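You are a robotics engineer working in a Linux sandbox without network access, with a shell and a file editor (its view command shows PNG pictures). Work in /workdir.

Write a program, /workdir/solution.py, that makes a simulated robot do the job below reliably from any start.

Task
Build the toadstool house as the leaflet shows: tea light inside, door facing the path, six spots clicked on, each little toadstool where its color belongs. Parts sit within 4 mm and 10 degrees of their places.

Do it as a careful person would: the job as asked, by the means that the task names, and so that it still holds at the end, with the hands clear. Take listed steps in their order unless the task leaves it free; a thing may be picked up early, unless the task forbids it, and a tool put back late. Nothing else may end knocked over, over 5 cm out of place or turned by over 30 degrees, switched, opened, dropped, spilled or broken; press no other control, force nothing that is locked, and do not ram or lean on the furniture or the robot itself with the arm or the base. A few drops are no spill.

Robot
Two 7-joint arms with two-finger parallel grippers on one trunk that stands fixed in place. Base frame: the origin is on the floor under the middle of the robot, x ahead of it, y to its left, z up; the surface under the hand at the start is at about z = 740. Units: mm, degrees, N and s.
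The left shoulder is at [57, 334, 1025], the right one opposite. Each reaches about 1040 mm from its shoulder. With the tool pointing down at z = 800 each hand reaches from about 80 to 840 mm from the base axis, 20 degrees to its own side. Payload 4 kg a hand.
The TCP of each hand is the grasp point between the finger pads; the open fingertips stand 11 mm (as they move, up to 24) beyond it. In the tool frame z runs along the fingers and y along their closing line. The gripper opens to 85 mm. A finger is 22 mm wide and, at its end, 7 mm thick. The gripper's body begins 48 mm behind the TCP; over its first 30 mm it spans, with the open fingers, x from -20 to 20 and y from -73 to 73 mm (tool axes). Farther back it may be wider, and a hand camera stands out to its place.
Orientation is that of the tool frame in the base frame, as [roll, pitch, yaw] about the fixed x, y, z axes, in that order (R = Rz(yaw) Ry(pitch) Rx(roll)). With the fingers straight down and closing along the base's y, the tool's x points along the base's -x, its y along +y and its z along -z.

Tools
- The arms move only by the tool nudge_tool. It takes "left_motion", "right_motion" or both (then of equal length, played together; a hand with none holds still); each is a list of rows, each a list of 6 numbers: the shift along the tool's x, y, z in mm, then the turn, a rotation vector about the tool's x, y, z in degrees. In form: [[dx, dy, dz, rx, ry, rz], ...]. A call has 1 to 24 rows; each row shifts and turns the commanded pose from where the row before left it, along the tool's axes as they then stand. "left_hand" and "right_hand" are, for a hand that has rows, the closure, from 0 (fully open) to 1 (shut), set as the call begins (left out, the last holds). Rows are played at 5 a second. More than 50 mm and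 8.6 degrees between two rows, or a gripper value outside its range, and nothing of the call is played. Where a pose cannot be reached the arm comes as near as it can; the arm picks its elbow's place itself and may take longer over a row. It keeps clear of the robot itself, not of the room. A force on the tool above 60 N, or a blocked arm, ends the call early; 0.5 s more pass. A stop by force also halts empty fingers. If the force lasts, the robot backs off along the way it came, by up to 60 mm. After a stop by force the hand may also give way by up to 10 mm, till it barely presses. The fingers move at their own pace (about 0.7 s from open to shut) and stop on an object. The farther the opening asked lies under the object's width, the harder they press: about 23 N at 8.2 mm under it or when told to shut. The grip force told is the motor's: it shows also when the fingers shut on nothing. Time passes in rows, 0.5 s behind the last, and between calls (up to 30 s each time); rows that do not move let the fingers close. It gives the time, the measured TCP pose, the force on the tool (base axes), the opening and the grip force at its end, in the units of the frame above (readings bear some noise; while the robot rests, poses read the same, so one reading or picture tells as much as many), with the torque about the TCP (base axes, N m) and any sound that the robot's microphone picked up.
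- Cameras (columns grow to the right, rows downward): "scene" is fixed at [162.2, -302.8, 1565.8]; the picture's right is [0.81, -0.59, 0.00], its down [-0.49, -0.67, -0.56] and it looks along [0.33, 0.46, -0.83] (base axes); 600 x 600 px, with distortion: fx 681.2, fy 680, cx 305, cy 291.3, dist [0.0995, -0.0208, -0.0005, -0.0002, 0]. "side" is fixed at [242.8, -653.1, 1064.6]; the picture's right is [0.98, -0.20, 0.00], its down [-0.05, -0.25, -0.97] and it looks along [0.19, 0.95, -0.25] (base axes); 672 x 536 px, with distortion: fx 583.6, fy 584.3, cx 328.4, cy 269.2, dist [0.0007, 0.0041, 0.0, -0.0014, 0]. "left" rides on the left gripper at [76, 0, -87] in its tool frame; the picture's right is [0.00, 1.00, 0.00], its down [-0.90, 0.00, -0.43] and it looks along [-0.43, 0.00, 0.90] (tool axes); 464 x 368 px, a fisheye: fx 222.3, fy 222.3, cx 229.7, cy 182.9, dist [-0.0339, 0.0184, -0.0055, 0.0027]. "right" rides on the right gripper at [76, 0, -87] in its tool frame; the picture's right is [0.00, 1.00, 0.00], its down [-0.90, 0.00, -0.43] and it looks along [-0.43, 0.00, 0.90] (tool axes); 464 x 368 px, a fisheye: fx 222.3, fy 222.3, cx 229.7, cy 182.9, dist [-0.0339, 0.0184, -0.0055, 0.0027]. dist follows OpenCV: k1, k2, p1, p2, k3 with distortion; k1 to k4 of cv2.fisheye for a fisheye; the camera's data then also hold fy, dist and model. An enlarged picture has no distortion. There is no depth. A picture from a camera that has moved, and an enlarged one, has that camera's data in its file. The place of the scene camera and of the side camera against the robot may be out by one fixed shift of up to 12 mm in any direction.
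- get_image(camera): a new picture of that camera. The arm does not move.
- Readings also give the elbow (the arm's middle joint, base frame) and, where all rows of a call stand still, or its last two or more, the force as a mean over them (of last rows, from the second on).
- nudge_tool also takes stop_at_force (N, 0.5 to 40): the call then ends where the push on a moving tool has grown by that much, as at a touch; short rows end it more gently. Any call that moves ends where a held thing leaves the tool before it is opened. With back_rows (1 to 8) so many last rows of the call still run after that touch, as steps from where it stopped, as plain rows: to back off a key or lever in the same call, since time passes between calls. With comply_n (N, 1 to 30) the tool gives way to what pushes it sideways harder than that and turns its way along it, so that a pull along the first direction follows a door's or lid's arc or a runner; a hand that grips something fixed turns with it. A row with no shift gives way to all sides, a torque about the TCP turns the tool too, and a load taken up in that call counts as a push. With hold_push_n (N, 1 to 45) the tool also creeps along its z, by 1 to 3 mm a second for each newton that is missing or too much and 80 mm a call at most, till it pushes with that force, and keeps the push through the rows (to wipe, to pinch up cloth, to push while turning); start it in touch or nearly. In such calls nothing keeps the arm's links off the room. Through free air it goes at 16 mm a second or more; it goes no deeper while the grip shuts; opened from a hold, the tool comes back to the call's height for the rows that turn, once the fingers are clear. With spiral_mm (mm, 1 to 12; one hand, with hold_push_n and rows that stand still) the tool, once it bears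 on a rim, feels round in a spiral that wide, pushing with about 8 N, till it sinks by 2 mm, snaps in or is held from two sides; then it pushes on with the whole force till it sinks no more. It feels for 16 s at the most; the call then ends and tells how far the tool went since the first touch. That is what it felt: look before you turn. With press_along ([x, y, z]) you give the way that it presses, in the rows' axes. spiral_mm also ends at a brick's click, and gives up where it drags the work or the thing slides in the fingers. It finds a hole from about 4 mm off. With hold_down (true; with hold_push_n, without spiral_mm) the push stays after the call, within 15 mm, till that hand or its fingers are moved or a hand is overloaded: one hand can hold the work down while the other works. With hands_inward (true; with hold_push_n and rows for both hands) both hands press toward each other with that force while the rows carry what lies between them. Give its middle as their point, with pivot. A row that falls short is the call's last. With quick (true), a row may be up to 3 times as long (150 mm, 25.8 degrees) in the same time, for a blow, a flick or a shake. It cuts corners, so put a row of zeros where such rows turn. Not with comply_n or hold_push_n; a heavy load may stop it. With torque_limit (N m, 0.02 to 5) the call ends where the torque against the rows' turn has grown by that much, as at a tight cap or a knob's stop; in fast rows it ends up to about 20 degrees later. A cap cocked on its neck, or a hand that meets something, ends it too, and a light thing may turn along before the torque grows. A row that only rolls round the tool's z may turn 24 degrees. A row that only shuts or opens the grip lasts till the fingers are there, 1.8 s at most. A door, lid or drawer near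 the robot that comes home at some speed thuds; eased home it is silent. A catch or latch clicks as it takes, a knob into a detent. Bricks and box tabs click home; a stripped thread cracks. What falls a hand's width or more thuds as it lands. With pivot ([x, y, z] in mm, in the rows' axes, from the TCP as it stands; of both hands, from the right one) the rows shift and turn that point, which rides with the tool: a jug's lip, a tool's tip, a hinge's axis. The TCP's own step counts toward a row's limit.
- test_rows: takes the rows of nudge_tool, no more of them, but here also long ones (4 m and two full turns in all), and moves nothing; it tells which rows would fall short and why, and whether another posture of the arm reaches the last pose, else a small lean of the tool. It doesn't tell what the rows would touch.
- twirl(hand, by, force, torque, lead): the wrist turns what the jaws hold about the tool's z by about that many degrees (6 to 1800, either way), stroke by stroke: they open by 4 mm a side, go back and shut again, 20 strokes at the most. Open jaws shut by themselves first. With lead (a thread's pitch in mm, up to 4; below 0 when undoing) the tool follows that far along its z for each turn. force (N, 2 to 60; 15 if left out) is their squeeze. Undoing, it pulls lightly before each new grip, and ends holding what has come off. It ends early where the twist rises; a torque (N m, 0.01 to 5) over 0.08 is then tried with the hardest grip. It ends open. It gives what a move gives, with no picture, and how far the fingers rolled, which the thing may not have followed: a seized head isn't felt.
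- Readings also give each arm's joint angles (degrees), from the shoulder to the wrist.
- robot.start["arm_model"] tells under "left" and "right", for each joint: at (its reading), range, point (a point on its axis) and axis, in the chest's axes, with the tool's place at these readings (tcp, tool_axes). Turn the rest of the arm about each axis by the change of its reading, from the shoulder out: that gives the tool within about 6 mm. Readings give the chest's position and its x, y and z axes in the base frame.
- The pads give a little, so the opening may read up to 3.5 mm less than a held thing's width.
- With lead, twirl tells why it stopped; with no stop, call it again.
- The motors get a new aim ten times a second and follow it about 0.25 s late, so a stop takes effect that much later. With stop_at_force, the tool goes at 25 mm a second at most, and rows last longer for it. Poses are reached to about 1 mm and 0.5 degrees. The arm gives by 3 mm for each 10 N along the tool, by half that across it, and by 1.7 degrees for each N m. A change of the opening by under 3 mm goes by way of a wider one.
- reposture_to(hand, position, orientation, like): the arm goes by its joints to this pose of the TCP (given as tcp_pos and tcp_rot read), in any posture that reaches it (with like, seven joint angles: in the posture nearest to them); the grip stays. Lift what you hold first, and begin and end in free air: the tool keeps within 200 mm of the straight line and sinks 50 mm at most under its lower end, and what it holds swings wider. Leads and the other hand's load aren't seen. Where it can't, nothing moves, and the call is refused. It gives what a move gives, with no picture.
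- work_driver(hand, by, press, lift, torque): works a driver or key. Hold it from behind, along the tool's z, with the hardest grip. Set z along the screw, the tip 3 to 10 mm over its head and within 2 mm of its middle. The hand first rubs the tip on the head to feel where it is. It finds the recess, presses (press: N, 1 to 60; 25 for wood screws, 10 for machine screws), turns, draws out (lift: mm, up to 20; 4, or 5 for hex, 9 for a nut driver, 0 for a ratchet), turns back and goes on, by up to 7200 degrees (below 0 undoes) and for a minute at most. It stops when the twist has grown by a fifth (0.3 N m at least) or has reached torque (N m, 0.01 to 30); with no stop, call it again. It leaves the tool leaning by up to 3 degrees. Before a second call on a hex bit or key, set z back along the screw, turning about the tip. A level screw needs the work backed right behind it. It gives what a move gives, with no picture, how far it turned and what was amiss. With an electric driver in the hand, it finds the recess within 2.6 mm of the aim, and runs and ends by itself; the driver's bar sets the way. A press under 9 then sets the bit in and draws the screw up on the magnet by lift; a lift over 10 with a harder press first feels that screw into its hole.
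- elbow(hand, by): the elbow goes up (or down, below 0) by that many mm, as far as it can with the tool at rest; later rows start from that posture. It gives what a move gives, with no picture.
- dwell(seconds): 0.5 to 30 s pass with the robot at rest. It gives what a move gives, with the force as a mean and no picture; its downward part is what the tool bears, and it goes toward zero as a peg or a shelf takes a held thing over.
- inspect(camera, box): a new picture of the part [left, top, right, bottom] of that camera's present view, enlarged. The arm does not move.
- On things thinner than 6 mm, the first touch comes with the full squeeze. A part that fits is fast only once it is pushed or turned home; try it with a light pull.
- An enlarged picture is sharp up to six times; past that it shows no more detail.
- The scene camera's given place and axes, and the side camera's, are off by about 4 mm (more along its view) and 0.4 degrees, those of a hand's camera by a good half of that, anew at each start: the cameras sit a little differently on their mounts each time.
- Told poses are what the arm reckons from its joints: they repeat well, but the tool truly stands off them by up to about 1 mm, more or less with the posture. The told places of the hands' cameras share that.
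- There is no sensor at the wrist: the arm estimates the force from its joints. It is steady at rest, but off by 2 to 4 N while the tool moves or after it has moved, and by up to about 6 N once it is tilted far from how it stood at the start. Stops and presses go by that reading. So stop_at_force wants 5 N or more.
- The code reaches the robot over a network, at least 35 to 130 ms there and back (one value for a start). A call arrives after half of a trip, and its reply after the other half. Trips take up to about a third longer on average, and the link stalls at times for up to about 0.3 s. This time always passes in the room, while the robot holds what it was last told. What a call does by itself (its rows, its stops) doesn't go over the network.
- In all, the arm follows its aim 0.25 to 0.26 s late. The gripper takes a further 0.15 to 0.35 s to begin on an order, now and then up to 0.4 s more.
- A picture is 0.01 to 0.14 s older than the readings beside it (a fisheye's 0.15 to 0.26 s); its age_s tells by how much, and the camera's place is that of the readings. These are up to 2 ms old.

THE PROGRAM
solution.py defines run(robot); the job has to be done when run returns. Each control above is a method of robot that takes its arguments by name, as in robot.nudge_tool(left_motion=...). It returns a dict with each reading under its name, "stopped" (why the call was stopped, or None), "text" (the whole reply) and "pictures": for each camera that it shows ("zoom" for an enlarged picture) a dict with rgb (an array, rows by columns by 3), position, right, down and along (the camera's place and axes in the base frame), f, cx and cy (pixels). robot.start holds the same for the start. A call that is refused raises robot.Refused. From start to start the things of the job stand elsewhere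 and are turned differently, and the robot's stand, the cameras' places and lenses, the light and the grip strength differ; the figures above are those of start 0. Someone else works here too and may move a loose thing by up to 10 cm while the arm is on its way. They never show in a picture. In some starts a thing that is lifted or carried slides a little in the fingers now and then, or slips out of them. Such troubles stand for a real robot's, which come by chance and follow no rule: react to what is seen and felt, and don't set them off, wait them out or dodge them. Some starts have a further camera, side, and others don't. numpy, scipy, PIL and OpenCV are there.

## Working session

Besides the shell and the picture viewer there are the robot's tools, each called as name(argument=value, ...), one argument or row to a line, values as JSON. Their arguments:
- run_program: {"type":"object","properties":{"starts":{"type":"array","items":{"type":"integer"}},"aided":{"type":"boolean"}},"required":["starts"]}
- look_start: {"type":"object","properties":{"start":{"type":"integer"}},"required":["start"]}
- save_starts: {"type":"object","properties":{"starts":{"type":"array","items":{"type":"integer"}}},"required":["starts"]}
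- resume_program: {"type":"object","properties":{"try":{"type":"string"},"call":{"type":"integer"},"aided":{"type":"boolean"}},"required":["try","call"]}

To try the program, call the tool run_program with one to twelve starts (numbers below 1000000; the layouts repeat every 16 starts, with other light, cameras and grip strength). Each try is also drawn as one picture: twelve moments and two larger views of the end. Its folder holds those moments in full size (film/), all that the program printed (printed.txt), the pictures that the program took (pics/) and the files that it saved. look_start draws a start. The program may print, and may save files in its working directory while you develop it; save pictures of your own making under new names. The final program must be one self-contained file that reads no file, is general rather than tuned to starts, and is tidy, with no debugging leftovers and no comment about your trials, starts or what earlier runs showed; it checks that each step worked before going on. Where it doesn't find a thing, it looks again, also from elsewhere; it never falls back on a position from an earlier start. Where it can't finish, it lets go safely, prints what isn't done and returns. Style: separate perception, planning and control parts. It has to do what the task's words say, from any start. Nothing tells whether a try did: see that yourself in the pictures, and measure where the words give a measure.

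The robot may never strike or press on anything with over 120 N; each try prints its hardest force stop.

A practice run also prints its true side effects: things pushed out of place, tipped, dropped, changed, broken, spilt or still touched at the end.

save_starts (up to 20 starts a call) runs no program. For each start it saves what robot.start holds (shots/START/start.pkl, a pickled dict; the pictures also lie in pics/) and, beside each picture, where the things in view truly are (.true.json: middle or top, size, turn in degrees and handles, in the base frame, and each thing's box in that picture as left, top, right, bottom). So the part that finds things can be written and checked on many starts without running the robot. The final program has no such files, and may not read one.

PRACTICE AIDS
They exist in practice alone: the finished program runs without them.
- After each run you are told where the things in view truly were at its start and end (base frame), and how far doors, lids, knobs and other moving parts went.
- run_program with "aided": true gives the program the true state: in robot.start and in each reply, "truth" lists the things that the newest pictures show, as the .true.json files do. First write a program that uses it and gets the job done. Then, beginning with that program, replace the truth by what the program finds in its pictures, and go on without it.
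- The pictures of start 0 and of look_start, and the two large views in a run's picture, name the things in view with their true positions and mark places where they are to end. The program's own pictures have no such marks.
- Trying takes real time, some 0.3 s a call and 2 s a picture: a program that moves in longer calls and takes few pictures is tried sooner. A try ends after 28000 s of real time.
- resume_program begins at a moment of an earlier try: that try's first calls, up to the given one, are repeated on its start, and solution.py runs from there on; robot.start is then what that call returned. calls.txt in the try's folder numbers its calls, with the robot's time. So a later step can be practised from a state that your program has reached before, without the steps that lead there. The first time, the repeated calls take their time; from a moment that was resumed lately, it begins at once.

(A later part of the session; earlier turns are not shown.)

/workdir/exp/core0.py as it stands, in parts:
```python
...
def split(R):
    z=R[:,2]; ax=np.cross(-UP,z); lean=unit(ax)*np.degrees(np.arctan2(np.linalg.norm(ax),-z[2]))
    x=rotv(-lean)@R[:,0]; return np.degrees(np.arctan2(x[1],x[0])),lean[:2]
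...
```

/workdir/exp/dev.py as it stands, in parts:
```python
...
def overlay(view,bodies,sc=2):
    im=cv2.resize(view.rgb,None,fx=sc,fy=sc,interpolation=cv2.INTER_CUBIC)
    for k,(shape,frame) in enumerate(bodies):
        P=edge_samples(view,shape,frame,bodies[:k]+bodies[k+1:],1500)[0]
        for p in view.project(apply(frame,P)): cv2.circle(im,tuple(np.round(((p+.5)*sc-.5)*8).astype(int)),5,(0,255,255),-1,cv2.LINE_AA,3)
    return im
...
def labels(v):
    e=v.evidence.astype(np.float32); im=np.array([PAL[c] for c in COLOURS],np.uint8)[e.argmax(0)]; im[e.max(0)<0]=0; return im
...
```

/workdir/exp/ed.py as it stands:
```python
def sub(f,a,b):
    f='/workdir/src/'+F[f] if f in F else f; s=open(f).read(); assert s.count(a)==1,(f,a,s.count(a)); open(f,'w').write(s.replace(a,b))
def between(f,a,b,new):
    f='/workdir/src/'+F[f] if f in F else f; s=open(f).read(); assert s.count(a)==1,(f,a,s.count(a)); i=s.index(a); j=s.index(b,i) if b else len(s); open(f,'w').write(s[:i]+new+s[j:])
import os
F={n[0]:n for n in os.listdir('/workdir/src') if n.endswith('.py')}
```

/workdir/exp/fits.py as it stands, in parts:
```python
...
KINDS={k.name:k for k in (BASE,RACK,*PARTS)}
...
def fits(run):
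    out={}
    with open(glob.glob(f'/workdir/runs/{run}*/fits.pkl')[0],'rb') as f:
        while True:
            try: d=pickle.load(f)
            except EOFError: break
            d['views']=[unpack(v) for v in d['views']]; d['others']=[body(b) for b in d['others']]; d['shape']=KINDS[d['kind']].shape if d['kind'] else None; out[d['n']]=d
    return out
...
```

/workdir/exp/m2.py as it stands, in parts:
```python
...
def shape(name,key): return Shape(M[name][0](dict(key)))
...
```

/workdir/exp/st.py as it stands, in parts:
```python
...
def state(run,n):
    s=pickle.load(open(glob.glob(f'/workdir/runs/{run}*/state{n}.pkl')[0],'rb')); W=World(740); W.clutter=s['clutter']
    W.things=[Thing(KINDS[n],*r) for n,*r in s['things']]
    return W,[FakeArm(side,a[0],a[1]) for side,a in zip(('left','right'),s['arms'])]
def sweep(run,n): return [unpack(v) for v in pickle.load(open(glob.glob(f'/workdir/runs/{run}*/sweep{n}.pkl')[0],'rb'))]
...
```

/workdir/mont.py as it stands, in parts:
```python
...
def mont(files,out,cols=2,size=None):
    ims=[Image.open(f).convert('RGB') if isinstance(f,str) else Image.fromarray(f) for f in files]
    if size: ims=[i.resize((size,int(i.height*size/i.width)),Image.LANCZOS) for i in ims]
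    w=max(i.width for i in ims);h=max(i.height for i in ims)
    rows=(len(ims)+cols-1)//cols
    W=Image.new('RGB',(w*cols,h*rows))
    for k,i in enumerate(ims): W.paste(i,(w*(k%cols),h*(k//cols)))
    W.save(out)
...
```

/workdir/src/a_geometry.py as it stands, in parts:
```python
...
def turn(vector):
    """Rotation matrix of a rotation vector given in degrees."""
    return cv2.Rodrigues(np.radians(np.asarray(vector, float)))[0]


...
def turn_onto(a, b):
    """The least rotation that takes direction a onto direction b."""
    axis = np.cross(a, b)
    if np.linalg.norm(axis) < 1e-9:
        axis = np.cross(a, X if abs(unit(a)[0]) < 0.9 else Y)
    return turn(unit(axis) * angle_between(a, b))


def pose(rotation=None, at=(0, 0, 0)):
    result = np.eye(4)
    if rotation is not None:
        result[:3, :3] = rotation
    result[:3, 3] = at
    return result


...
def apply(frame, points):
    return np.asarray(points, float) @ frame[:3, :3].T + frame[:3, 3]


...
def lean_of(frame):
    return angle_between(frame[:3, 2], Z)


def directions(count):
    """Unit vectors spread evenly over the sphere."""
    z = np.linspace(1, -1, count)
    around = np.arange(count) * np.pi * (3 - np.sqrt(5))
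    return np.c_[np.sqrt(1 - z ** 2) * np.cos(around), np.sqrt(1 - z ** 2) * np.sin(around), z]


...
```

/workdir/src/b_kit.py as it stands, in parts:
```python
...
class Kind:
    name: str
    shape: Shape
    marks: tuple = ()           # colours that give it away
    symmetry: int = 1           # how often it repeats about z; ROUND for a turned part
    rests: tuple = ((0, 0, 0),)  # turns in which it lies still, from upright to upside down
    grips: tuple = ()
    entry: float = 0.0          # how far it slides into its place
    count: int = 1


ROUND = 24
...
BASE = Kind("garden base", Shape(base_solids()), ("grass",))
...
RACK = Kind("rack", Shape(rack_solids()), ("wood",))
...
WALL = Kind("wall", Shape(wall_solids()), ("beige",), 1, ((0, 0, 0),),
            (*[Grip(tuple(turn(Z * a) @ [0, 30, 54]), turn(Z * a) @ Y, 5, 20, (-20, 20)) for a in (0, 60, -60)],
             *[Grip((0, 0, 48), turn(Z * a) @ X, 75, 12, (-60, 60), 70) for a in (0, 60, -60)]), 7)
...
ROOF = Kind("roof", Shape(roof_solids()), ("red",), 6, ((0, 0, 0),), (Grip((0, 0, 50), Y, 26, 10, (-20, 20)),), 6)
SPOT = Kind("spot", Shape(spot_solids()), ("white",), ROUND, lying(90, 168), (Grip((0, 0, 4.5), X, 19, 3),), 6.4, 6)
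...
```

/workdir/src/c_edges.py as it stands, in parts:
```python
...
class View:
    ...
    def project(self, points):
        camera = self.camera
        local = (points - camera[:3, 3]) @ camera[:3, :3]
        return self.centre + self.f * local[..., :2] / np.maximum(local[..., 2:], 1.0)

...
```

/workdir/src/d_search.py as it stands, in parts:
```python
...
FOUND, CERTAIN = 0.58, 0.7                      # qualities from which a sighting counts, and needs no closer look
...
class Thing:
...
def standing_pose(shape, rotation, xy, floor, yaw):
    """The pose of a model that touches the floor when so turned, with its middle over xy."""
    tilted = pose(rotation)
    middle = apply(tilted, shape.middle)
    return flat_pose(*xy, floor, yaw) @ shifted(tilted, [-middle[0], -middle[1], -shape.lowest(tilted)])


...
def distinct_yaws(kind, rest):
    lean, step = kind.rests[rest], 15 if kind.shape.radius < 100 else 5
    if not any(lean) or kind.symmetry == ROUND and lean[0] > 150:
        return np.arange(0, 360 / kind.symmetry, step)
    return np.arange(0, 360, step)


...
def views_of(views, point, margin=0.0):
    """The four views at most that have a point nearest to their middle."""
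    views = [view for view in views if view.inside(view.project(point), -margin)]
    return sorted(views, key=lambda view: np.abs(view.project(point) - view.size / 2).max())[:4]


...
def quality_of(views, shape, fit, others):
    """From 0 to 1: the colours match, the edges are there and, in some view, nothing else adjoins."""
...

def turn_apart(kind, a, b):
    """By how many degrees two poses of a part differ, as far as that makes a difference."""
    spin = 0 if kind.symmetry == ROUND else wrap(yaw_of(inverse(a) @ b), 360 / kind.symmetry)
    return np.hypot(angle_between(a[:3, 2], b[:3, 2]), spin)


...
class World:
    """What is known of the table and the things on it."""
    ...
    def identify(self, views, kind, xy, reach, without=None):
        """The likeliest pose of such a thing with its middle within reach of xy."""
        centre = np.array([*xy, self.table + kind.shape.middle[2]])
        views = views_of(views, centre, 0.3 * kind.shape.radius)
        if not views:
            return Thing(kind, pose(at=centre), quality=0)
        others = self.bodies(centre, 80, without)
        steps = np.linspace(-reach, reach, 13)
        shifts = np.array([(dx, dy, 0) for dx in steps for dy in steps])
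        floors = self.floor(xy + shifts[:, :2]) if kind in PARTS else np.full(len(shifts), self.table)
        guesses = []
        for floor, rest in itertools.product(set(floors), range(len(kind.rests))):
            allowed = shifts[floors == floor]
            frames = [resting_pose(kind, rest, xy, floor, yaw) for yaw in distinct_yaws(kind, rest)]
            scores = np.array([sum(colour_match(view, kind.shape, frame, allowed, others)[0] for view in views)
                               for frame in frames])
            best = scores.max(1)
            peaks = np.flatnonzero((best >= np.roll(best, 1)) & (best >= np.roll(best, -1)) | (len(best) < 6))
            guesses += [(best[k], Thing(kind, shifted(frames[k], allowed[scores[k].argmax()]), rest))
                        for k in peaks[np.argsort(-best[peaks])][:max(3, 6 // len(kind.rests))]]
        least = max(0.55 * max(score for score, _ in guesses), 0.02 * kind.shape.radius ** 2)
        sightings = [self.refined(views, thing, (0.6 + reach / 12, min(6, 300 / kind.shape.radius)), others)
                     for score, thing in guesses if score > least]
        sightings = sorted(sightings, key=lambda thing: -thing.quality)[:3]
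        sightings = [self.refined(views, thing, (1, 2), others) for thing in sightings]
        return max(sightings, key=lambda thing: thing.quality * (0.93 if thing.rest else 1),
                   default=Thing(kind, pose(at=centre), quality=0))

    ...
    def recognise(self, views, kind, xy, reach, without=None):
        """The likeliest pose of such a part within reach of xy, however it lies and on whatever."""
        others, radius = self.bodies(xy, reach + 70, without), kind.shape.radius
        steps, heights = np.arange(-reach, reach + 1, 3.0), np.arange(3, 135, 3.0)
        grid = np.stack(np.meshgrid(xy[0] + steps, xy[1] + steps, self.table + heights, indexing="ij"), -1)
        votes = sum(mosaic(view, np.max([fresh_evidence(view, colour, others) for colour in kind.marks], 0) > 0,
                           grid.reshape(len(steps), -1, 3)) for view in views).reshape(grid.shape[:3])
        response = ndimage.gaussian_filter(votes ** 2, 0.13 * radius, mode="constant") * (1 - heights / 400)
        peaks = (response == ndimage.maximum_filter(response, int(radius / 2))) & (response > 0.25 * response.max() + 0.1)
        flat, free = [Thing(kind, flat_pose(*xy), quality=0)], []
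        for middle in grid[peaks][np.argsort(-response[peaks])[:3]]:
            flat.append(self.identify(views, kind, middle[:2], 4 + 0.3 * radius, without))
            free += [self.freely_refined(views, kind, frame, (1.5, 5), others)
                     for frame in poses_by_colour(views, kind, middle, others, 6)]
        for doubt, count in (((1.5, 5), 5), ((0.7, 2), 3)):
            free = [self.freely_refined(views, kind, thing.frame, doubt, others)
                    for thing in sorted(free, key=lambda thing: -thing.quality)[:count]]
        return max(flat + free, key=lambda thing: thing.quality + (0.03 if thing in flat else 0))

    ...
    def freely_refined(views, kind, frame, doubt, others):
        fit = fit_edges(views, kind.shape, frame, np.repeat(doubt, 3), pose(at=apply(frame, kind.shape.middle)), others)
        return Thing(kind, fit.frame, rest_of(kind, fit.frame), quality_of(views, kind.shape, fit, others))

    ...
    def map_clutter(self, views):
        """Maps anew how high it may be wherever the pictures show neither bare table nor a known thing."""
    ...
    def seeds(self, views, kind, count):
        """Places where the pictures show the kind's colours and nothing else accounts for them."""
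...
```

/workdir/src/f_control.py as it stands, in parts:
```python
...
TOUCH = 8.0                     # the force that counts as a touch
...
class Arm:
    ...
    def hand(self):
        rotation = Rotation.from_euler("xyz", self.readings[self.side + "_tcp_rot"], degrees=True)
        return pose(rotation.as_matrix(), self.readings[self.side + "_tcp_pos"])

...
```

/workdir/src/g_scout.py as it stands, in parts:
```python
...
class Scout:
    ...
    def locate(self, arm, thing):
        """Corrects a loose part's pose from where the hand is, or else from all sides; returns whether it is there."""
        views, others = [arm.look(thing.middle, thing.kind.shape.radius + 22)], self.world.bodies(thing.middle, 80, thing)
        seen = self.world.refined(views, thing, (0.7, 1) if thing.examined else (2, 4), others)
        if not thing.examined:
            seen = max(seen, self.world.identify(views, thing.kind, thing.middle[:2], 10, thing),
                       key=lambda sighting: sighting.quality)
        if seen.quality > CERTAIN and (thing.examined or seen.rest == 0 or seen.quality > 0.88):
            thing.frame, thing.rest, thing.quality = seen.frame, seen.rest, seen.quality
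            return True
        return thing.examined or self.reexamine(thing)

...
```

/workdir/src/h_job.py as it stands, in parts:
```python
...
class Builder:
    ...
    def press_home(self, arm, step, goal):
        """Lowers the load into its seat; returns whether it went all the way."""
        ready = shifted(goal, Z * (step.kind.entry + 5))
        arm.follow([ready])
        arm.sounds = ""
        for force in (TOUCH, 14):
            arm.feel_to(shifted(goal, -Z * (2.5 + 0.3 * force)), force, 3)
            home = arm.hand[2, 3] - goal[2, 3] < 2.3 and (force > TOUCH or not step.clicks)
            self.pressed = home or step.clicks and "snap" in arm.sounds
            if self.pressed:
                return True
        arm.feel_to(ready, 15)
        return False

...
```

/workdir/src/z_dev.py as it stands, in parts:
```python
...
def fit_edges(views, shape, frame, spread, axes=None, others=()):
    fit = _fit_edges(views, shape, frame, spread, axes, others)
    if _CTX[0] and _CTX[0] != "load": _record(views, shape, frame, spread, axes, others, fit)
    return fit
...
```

View /tmp/o1.png

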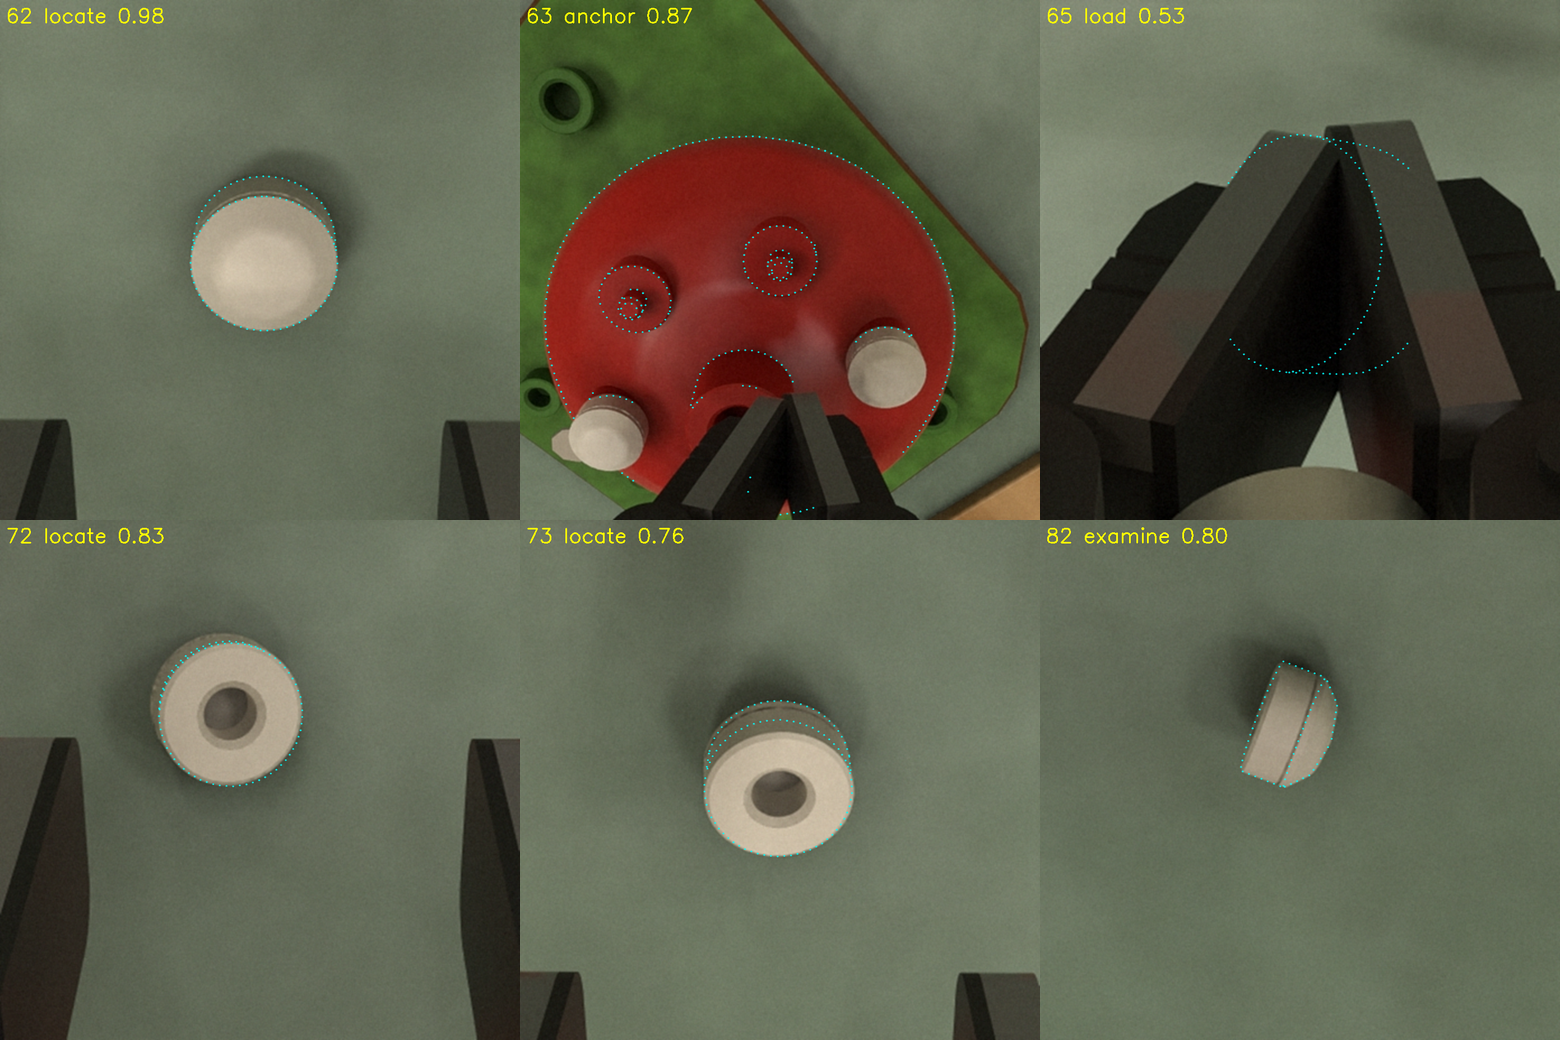

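View /tmp/o.png

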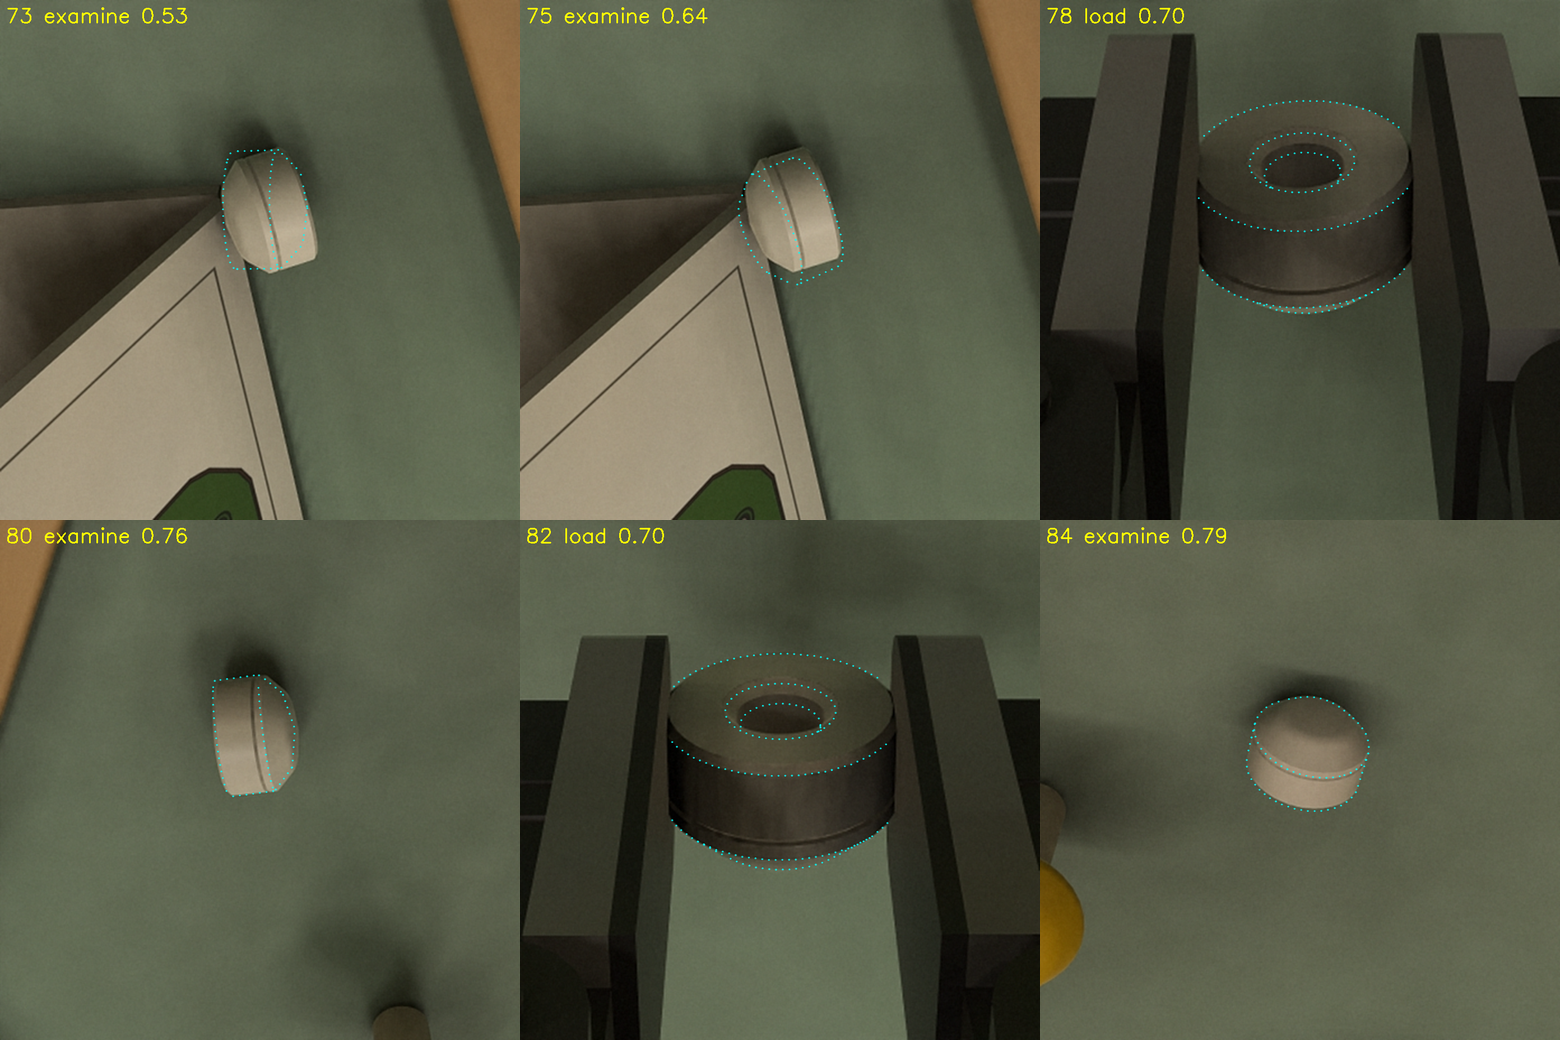

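```bash
cd /workdir && grep -h "locate" runs/01[123]_*/log.txt | grep "rest 0" | awk '{for(i=1;i<=NF;i++) if($i=="q") print $5, $(i+1)}' | sort | awk '{a[$1]=a[$1]" "$2} END{for(k in a){n=split(a[k],v," "); print k,n,v[1],v[2],v[3],v[4],v[5],v[int(n/2)],v[n]}}'
cat > /tmp/t3.py <<'EOF'
exec(open('/workdir/exp/st.py').read())
F=fits('013_start3')
for n in (72,73,62):
    D=F[n]; V=D['views']; xy=apply(D['fit'],SPOT.shape.middle)[:2]
    for lean in (0,160,168,174,180):
        R=[]
        for yaw in range(0,360,60 if lean not in (0,180) else 360):
            f=standing_pose(SPOT.shape,turn((lean,0,0)),xy,740,yaw)
            for k in range(2):
                fit=fit_edges(V,SPOT.shape,f,(1.5,1.5,.3,.05,.05,6),pose(at=apply(f,SPOT.shape.middle))); f=fit.frame
            R.append((round(quality_of(V,SPOT.shape,fit,[]),2),round(fit.support,2),fit.samples,yaw))
        print(n,lean,max(R))
    f=standing_pose(SPOT.shape,turn((180,0,0)),xy,740,0)
    for dd in ((1.5,8),(1,4),(.7,2)):
        t=World.freely_refined(V,SPOT,f,dd,[]); f=t.frame
    print('free',t.quality,lean_of(f),t.middle)
EOF
OMP_NUM_THREADS=1 python3 /tmp/t3.py
```

```text
orange 15 0.80 0.82 0.85 0.85 0.85 0.86 0.93
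window 36 0.88 0.89 0.90 0.90 0.90 0.93 0.96
fence 28 0.75 0.75 0.76 0.79 0.79 0.82 0.88
chimney 17 0.89 0.91 0.92 0.94 0.94 0.97 0.98
purple 16 0.74 0.85 0.86 0.90 0.90 0.94 0.97
yellow 14 0.81 0.86 0.90 0.90 0.90 0.92 0.95
wall 19 0.77 0.84 0.86 0.86 0.86 0.88 0.91
spot 117 0.74 0.76 0.83 0.83 0.85 0.98 1.00
roof 22 0.79 0.81 0.83 0.84 0.84 0.85 0.88
tea 22 0.74 0.81 0.86 0.86 0.88 0.90 0.92
door 20 0.72 0.72 0.75 0.75 0.75 0.79 0.96
72 0 (np.float64(0.83), np.float32(0.7), 178, 0)
72 160 (np.float64(0.81), np.float32(0.68), 327, 60)
72 168 (np.float64(0.88), np.float32(0.79), 329, 60)
72 174 (np.float64(0.79), np.float32(0.68), 276, 180)
72 180 (np.float64(0.74), np.float32(0.61), 314, 0)
free 0.7271809613065546 169.85323093597583 [602.5  471.73 748.25]
73 0 (np.float64(0.76), np.float32(0.58), 207, 0)
73 160 (np.float64(0.74), np.float32(0.56), 322, 180)
73 168 (np.float64(0.87), np.float32(0.77), 326, 60)
73 174 (np.float64(0.74), np.float32(0.64), 333, 60)
73 180 (np.float64(0.6), np.float32(0.42), 332, 0)
free 0.8632276329219069 167.725743807333 [603.19 470.89 744.84]
62 0 (np.float64(0.98), np.float32(0.99), 200, 0)
62 160 (np.float64(0.62), np.float32(0.41), 333, 300)
62 168 (np.float64(0.64), np.float32(0.44), 335, 300)
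62 174 (np.float64(0.72), np.float32(0.54), 331, 180)
62 180 (np.float64(0.68), np.float32(0.49), 337, 0)
free 0.7951241678331628 179.83125437782562 [365.75 317.35 741.08]
```

```bash
cd /workdir && cat > /tmp/t3.py <<'EOF'
exec(open('/workdir/exp/st.py').read())
F=fits('013_start13')
for n in (73,80):
    D=F[n]; V=D['views']; xy=apply(D['fit'],SPOT.shape.middle)[:2]; print(len(V),xy)
    R=[]; t0=time.time()
    for yaw in range(0,360,30):
        f=standing_pose(SPOT.shape,turn((90,0,0)),xy,740,yaw)
        for k in range(2):
            fit=fit_edges(V,SPOT.shape,f,(1.5,1.5,.3,.05,.05,8),pose(at=apply(f,SPOT.shape.middle))); f=fit.frame
        R.append((round(float(quality_of(V,SPOT.shape,fit,[])),2),round(float(fit.support),2),fit.samples,yaw,f))
    print([r[:4] for r in R],time.time()-t0)
    f=max(R,key=lambda r:r[0])[4]
    if n==73: mont([overlay(v,[(SPOT.shape,f)])[200:730,200:730] for v in V],'/tmp/o.png',4,390)
EOF
OMP_NUM_THREADS=1 python3 /tmp/t3.py
```

```text
4 [757.98 -54.8 ]
[(0.41, 0.26, 745, 0), (0.49, 0.37, 756, 30), (0.51, 0.43, 802, 60), (0.51, 0.42, 750, 90), (0.48, 0.32, 763, 120), (0.4, 0.3, 797, 150), (0.4, 0.27, 749, 180), (0.45, 0.33, 749, 210), (0.54, 0.42, 666, 240), (0.54, 0.4, 737, 270), (0.33, 0.35, 733, 300), (0.4, 0.29, 669, 330)] 1.7354860305786133
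4 [480.54 -39.77]
[(0.49, 0.34, 747, 0), (0.4, 0.27, 753, 30), (0.43, 0.3, 757, 60), (0.54, 0.36, 654, 90), (0.45, 0.4, 701, 120), (0.52, 0.33, 649, 150), (0.43, 0.27, 733, 180), (0.39, 0.28, 757, 210), (0.52, 0.35, 751, 240), (0.57, 0.37, 794, 270), (0.76, 0.63, 729, 300), (0.55, 0.36, 795, 330)] 1.7143769264221191
```

View /tmp/o.png

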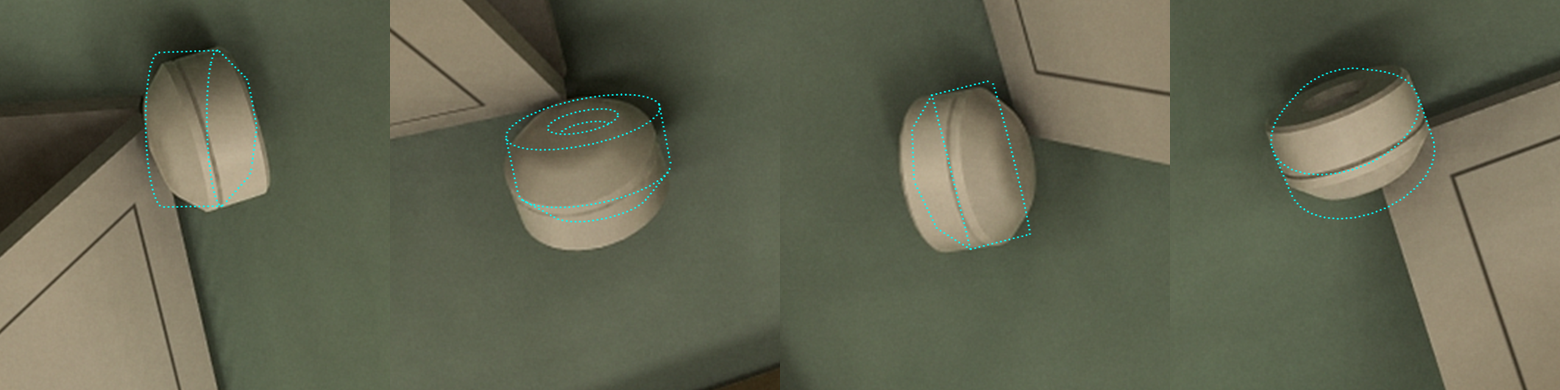

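```bash
cd /workdir && cat > /tmp/t3.py <<'EOF'
exec(open('/workdir/exp/st.py').read())
F=fits('013_start13'); ims=[]
for n,yaws in ((73,(50,75,100)),(80,(300,)),(84,(0,60,120,180,240,300))):
    D=F[n]; V=D['views']; xy=apply(D['fit'],SPOT.shape.middle)[:2]; R=[]
    for yaw in yaws:
      for lean in (75,90,105):
        f=standing_pose(SPOT.shape,turn((lean,0,0)),xy,740,yaw)
        for dd in ((1.5,8),(1,5),(.7,3),(.5,2)):
            t=World.freely_refined(V,SPOT,f,dd,[]); f=t.frame
        R.append(t)
    t=max(R,key=lambda t:t.quality); print(n,[round(float(r.quality),2) for r in R],t.middle,lean_of(t.frame))
    for v in V:
        c=(v.project(t.middle)*3).astype(int); ims.append(overlay(v,[t.body],3)[max(0,c[1]-230):c[1]+230,max(0,c[0]-230):c[0]+230])
mont(ims,'/tmp/o.png',4,390)
EOF
OMP_NUM_THREADS=1 python3 /tmp/t3.py
```

```text
73 [0.71, 0.51, 0.5, 0.71, 0.61, 0.52, 0.7, 0.69, 0.49] [759.68 -55.01 750.83] 65.53747098587681
80 [0.77, 0.82, 0.62] [480.05 -40.03 749.29] 86.23061669092611
84 [0.49, 0.42, 0.37, 0.41, 0.54, 0.51, 0.55, 0.52, 0.5, 0.49, 0.47, 0.42, 0.79, 0.78, 0.52, 0.78, 0.55, 0.55] [401.01  61.88 749.77] 81.35178312239846
```

View /tmp/o.png

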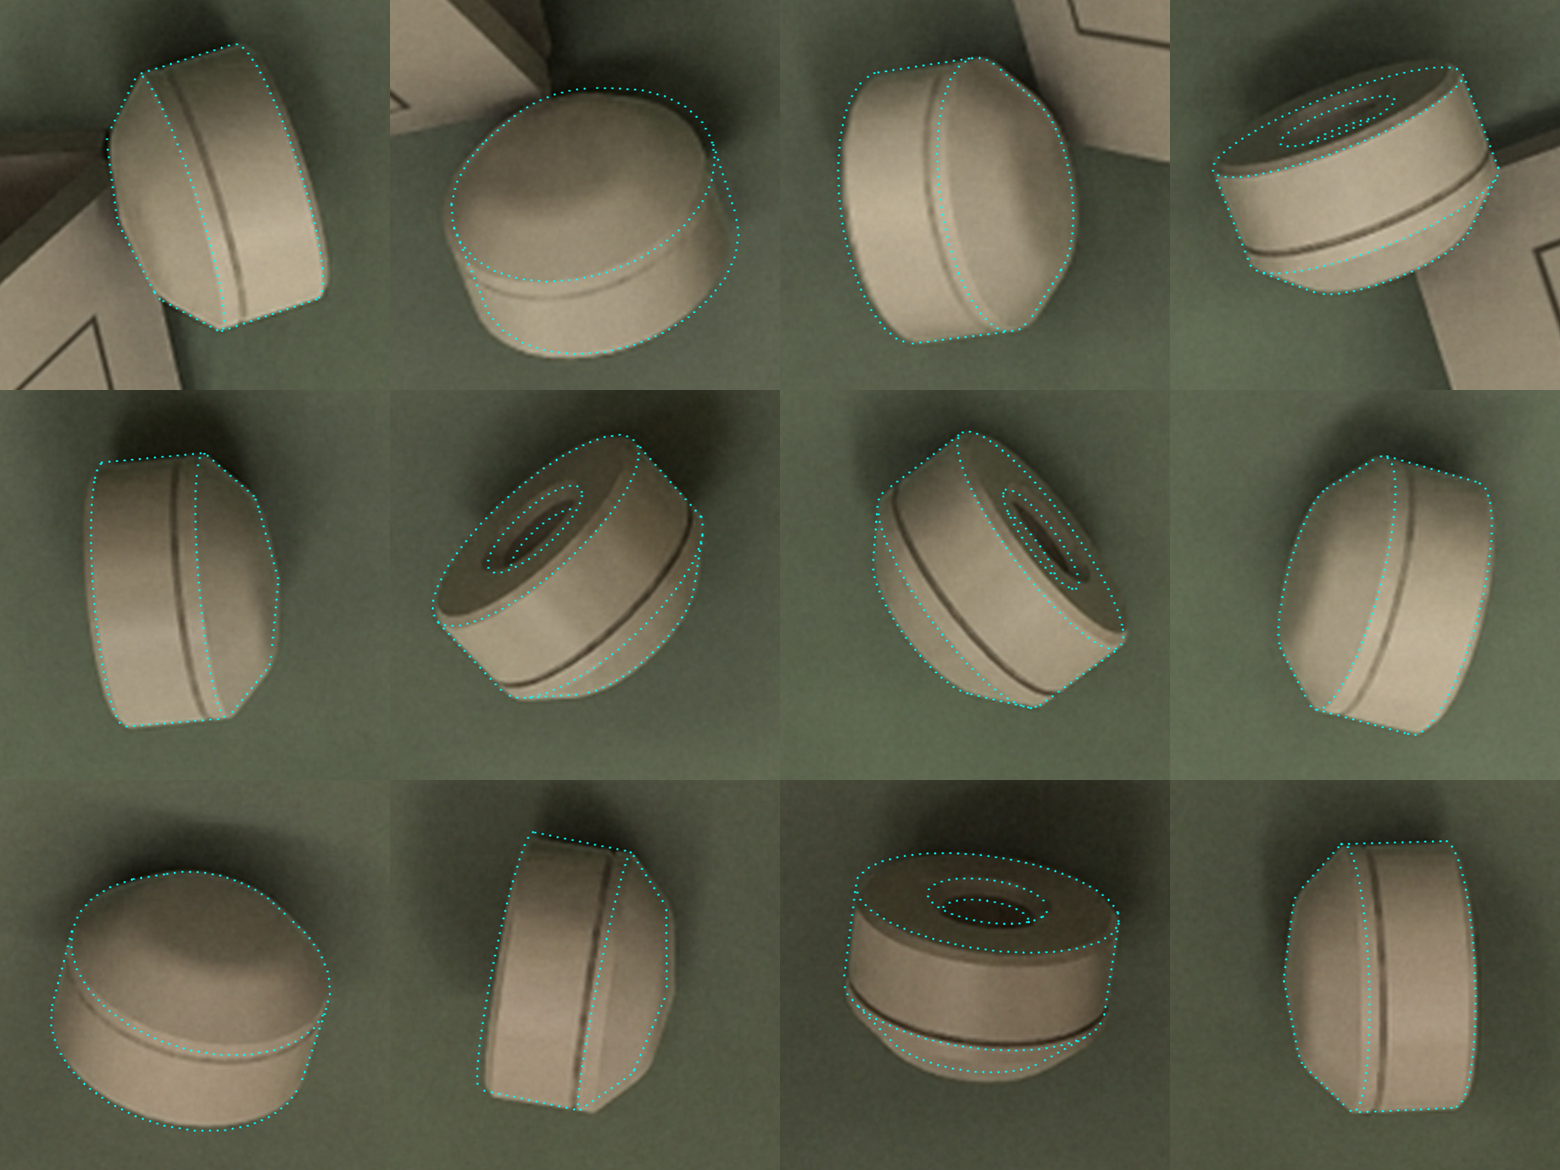

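```bash
cd /workdir && cat > /tmp/e4.py <<'EOF'
exec(open('/workdir/exp/ed.py').read())
sub('d','''    if not any(lean) or kind.symmetry == ROUND and lean[0] > 150:
        return np.arange(0, 360 / kind.symmetry, step)
    return np.arange(0, 360, step)
''','''    if not any(lean):
        return np.arange(0, 360 / kind.symmetry, step)
    return np.arange(0, 360, 72 if lean[0] > 150 else step)
''')
sub('d','''[:max(3, 6 // len(kind.rests))]]''','''[:5 if len(best) < 6 else max(3, 6 // len(kind.rests))]]''')
sub('d','(0.93 if thing.rest else 1)','(0.97 if thing.rest else 1)')
sub('d','''        for doubt, count in (((1.5, 5), 5)''','''        best = max(flat + free, key=lambda thing: thing.quality)
        if best.quality > 0.35:
            free += [self.freely_refined(views, kind, frame, (1.5, 8), others) for frame in reorientations(best)]
        for doubt, count in (((1.5, 5), 5)''')
sub('d','''def turn_apart(''','''def reorientations(thing):
    """Other poses about the same middle that colours hardly tell from a part's present one."""
    if thing.kind.symmetry == ROUND:
        rotations = [turn_onto(Z, up) for up in directions(50)]
    else:
        rotations = [turn(180 * axis) for axis in (X, Y, Z)] + [turn(Z * spin) for spin in (60, -60, 120, -120)]
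    middle = thing.kind.shape.middle
    return [thing.frame @ pose(rotation, middle - rotation @ middle) for rotation in rotations]


def turn_apart(''')
sub('b','''    count: int = 1
''','''    count: int = 1
    sure: float = 0.7           # the quality from which one close look tells that it stands upright
''')
sub('b','6.4, 6)','6.4, 6, 0.9)')
sub('g','''        if seen.quality > CERTAIN and (thing.examined or seen.rest == 0 or seen.quality > 0.88):''','''        if seen.quality > (CERTAIN if thing.examined else 0.9 if seen.rest else thing.kind.sure):''')
sub('h','''            home = arm.hand[2, 3] - goal[2, 3] < 2.3 and (force > TOUCH or not step.clicks)
            self.pressed = home or step.clicks and "snap" in arm.sounds
''','''            self.pressed = "snap" in arm.sounds if step.clicks else arm.hand[2, 3] - goal[2, 3] < 2.3
''')
EOF
python3 /tmp/e4.py; cat >> exp/st.py <<'EOF'
def world_of_examine(D):
    W=World(740); W.clutter=D['clutter'].astype(float); W.things=[Thing(KINDS[n],*r) for n,*r in D['things']]; return W
def first_world(run):
    W,A=state(run,min(int(f.split('state')[-1][:-4]) for f in glob.glob(f'/workdir/runs/{run}*/state*.pkl'))); V=sweep(run,42)
    for v in V:
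        a=min(A,key=lambda a:np.linalg.norm(a.lens.mount[:3,3]-v.lens.mount[:3,3])+1000*((v.hand[1,3]>100)!=(a.side=='left'))); v.lens=a.lens
    return W,A,V
EOF
cat > /tmp/t3.py <<'EOF'
exec(open('/workdir/exp/st.py').read())
for run,ns in (('013_start13',(73,75,80)),('013_start3',(79,))):
    F=fits(run)
    for n in ns:
        D=F[n]; t0=time.time(); t=world_of_examine(D).recognise(D['views'],KINDS[D['kind']],D['xy'],D['reach']); print(n,t.quality,t.middle,lean_of(t.frame),time.time()-t0)
for n in (72,73,62):
    D=F[n]; t=World(740).identify(D['views'],SPOT,apply(D['fit'],SPOT.shape.middle)[:2]+2,10); print(n,t.quality,t.rest)
ims=[]
for run,kind,xy in (('013_start14',ROOF,(518,503)),('013_start11',WALL,(399,346)),('013_start13',WALL,(411,239)),('013_start3',WALL,(385,380))):
    W,A,V=first_world(run); W.things=[t for t in W.things if t.kind in (BASE,RACK) or (kind is WALL and t.kind is ROOF)]; W.map_clutter(V)
    S=W.seeds(V,kind,12); print(run,S.round().tolist())
    t=W.identify(V,kind,np.array(xy,float),10); print('  true',t.quality,t.middle); 
    s=S[np.argmin(np.linalg.norm(S-xy,axis=1))]; t2=W.identify(V,kind,s,6+.2*kind.shape.radius); print('  seed',s,t2.quality)
    for v in views_of(V,t.middle)[:2]:
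        ims+=[overlay(v,[t.body],1),labels(v)]
mont(ims,'/tmp/o.png',4,390)
EOF
OMP_NUM_THREADS=1 python3 /tmp/t3.py
```

```text
73 0.7174335195572832 [759.72 -55.02 750.81] 65.34615847031533 9.853503227233887
75 0.7145640422519535 [759.76 -55.2  750.51] 66.68655056300734 8.51422929763794
80 0.8208513294713572 [480.04 -40.03 749.29] 86.25582859416392 6.3157618045806885
79 0.7536741344028132 [600.13 272.71 855.43] 27.97282565715216 8.971143245697021
72 0.8269549853666023 0
73 0.7653962194838178 0
62 0.9840361489689523 0
013_start14 []
  true 0.8514901191963271 [517.28 503.47 768.06]Traceback (most recent call last):
  File "/tmp/t3.py", line 13, in <module>
    s=S[np.argmin(np.linalg.norm(S-xy,axis=1))]; t2=W.identify(V,kind,s,6+.2*kind.shape.radius); print('  seed',s,t2.quality)
        ~~~~~~~~~^^^^^^^^^^^^^^^^^^^^^^^^^^^^^
    return _wrapfunc(a, 'argmin', axis=axis, out=out, **kwds)
    return bound(*args, **kwds)
ValueError: attempt to get argmin of an empty sequence
```

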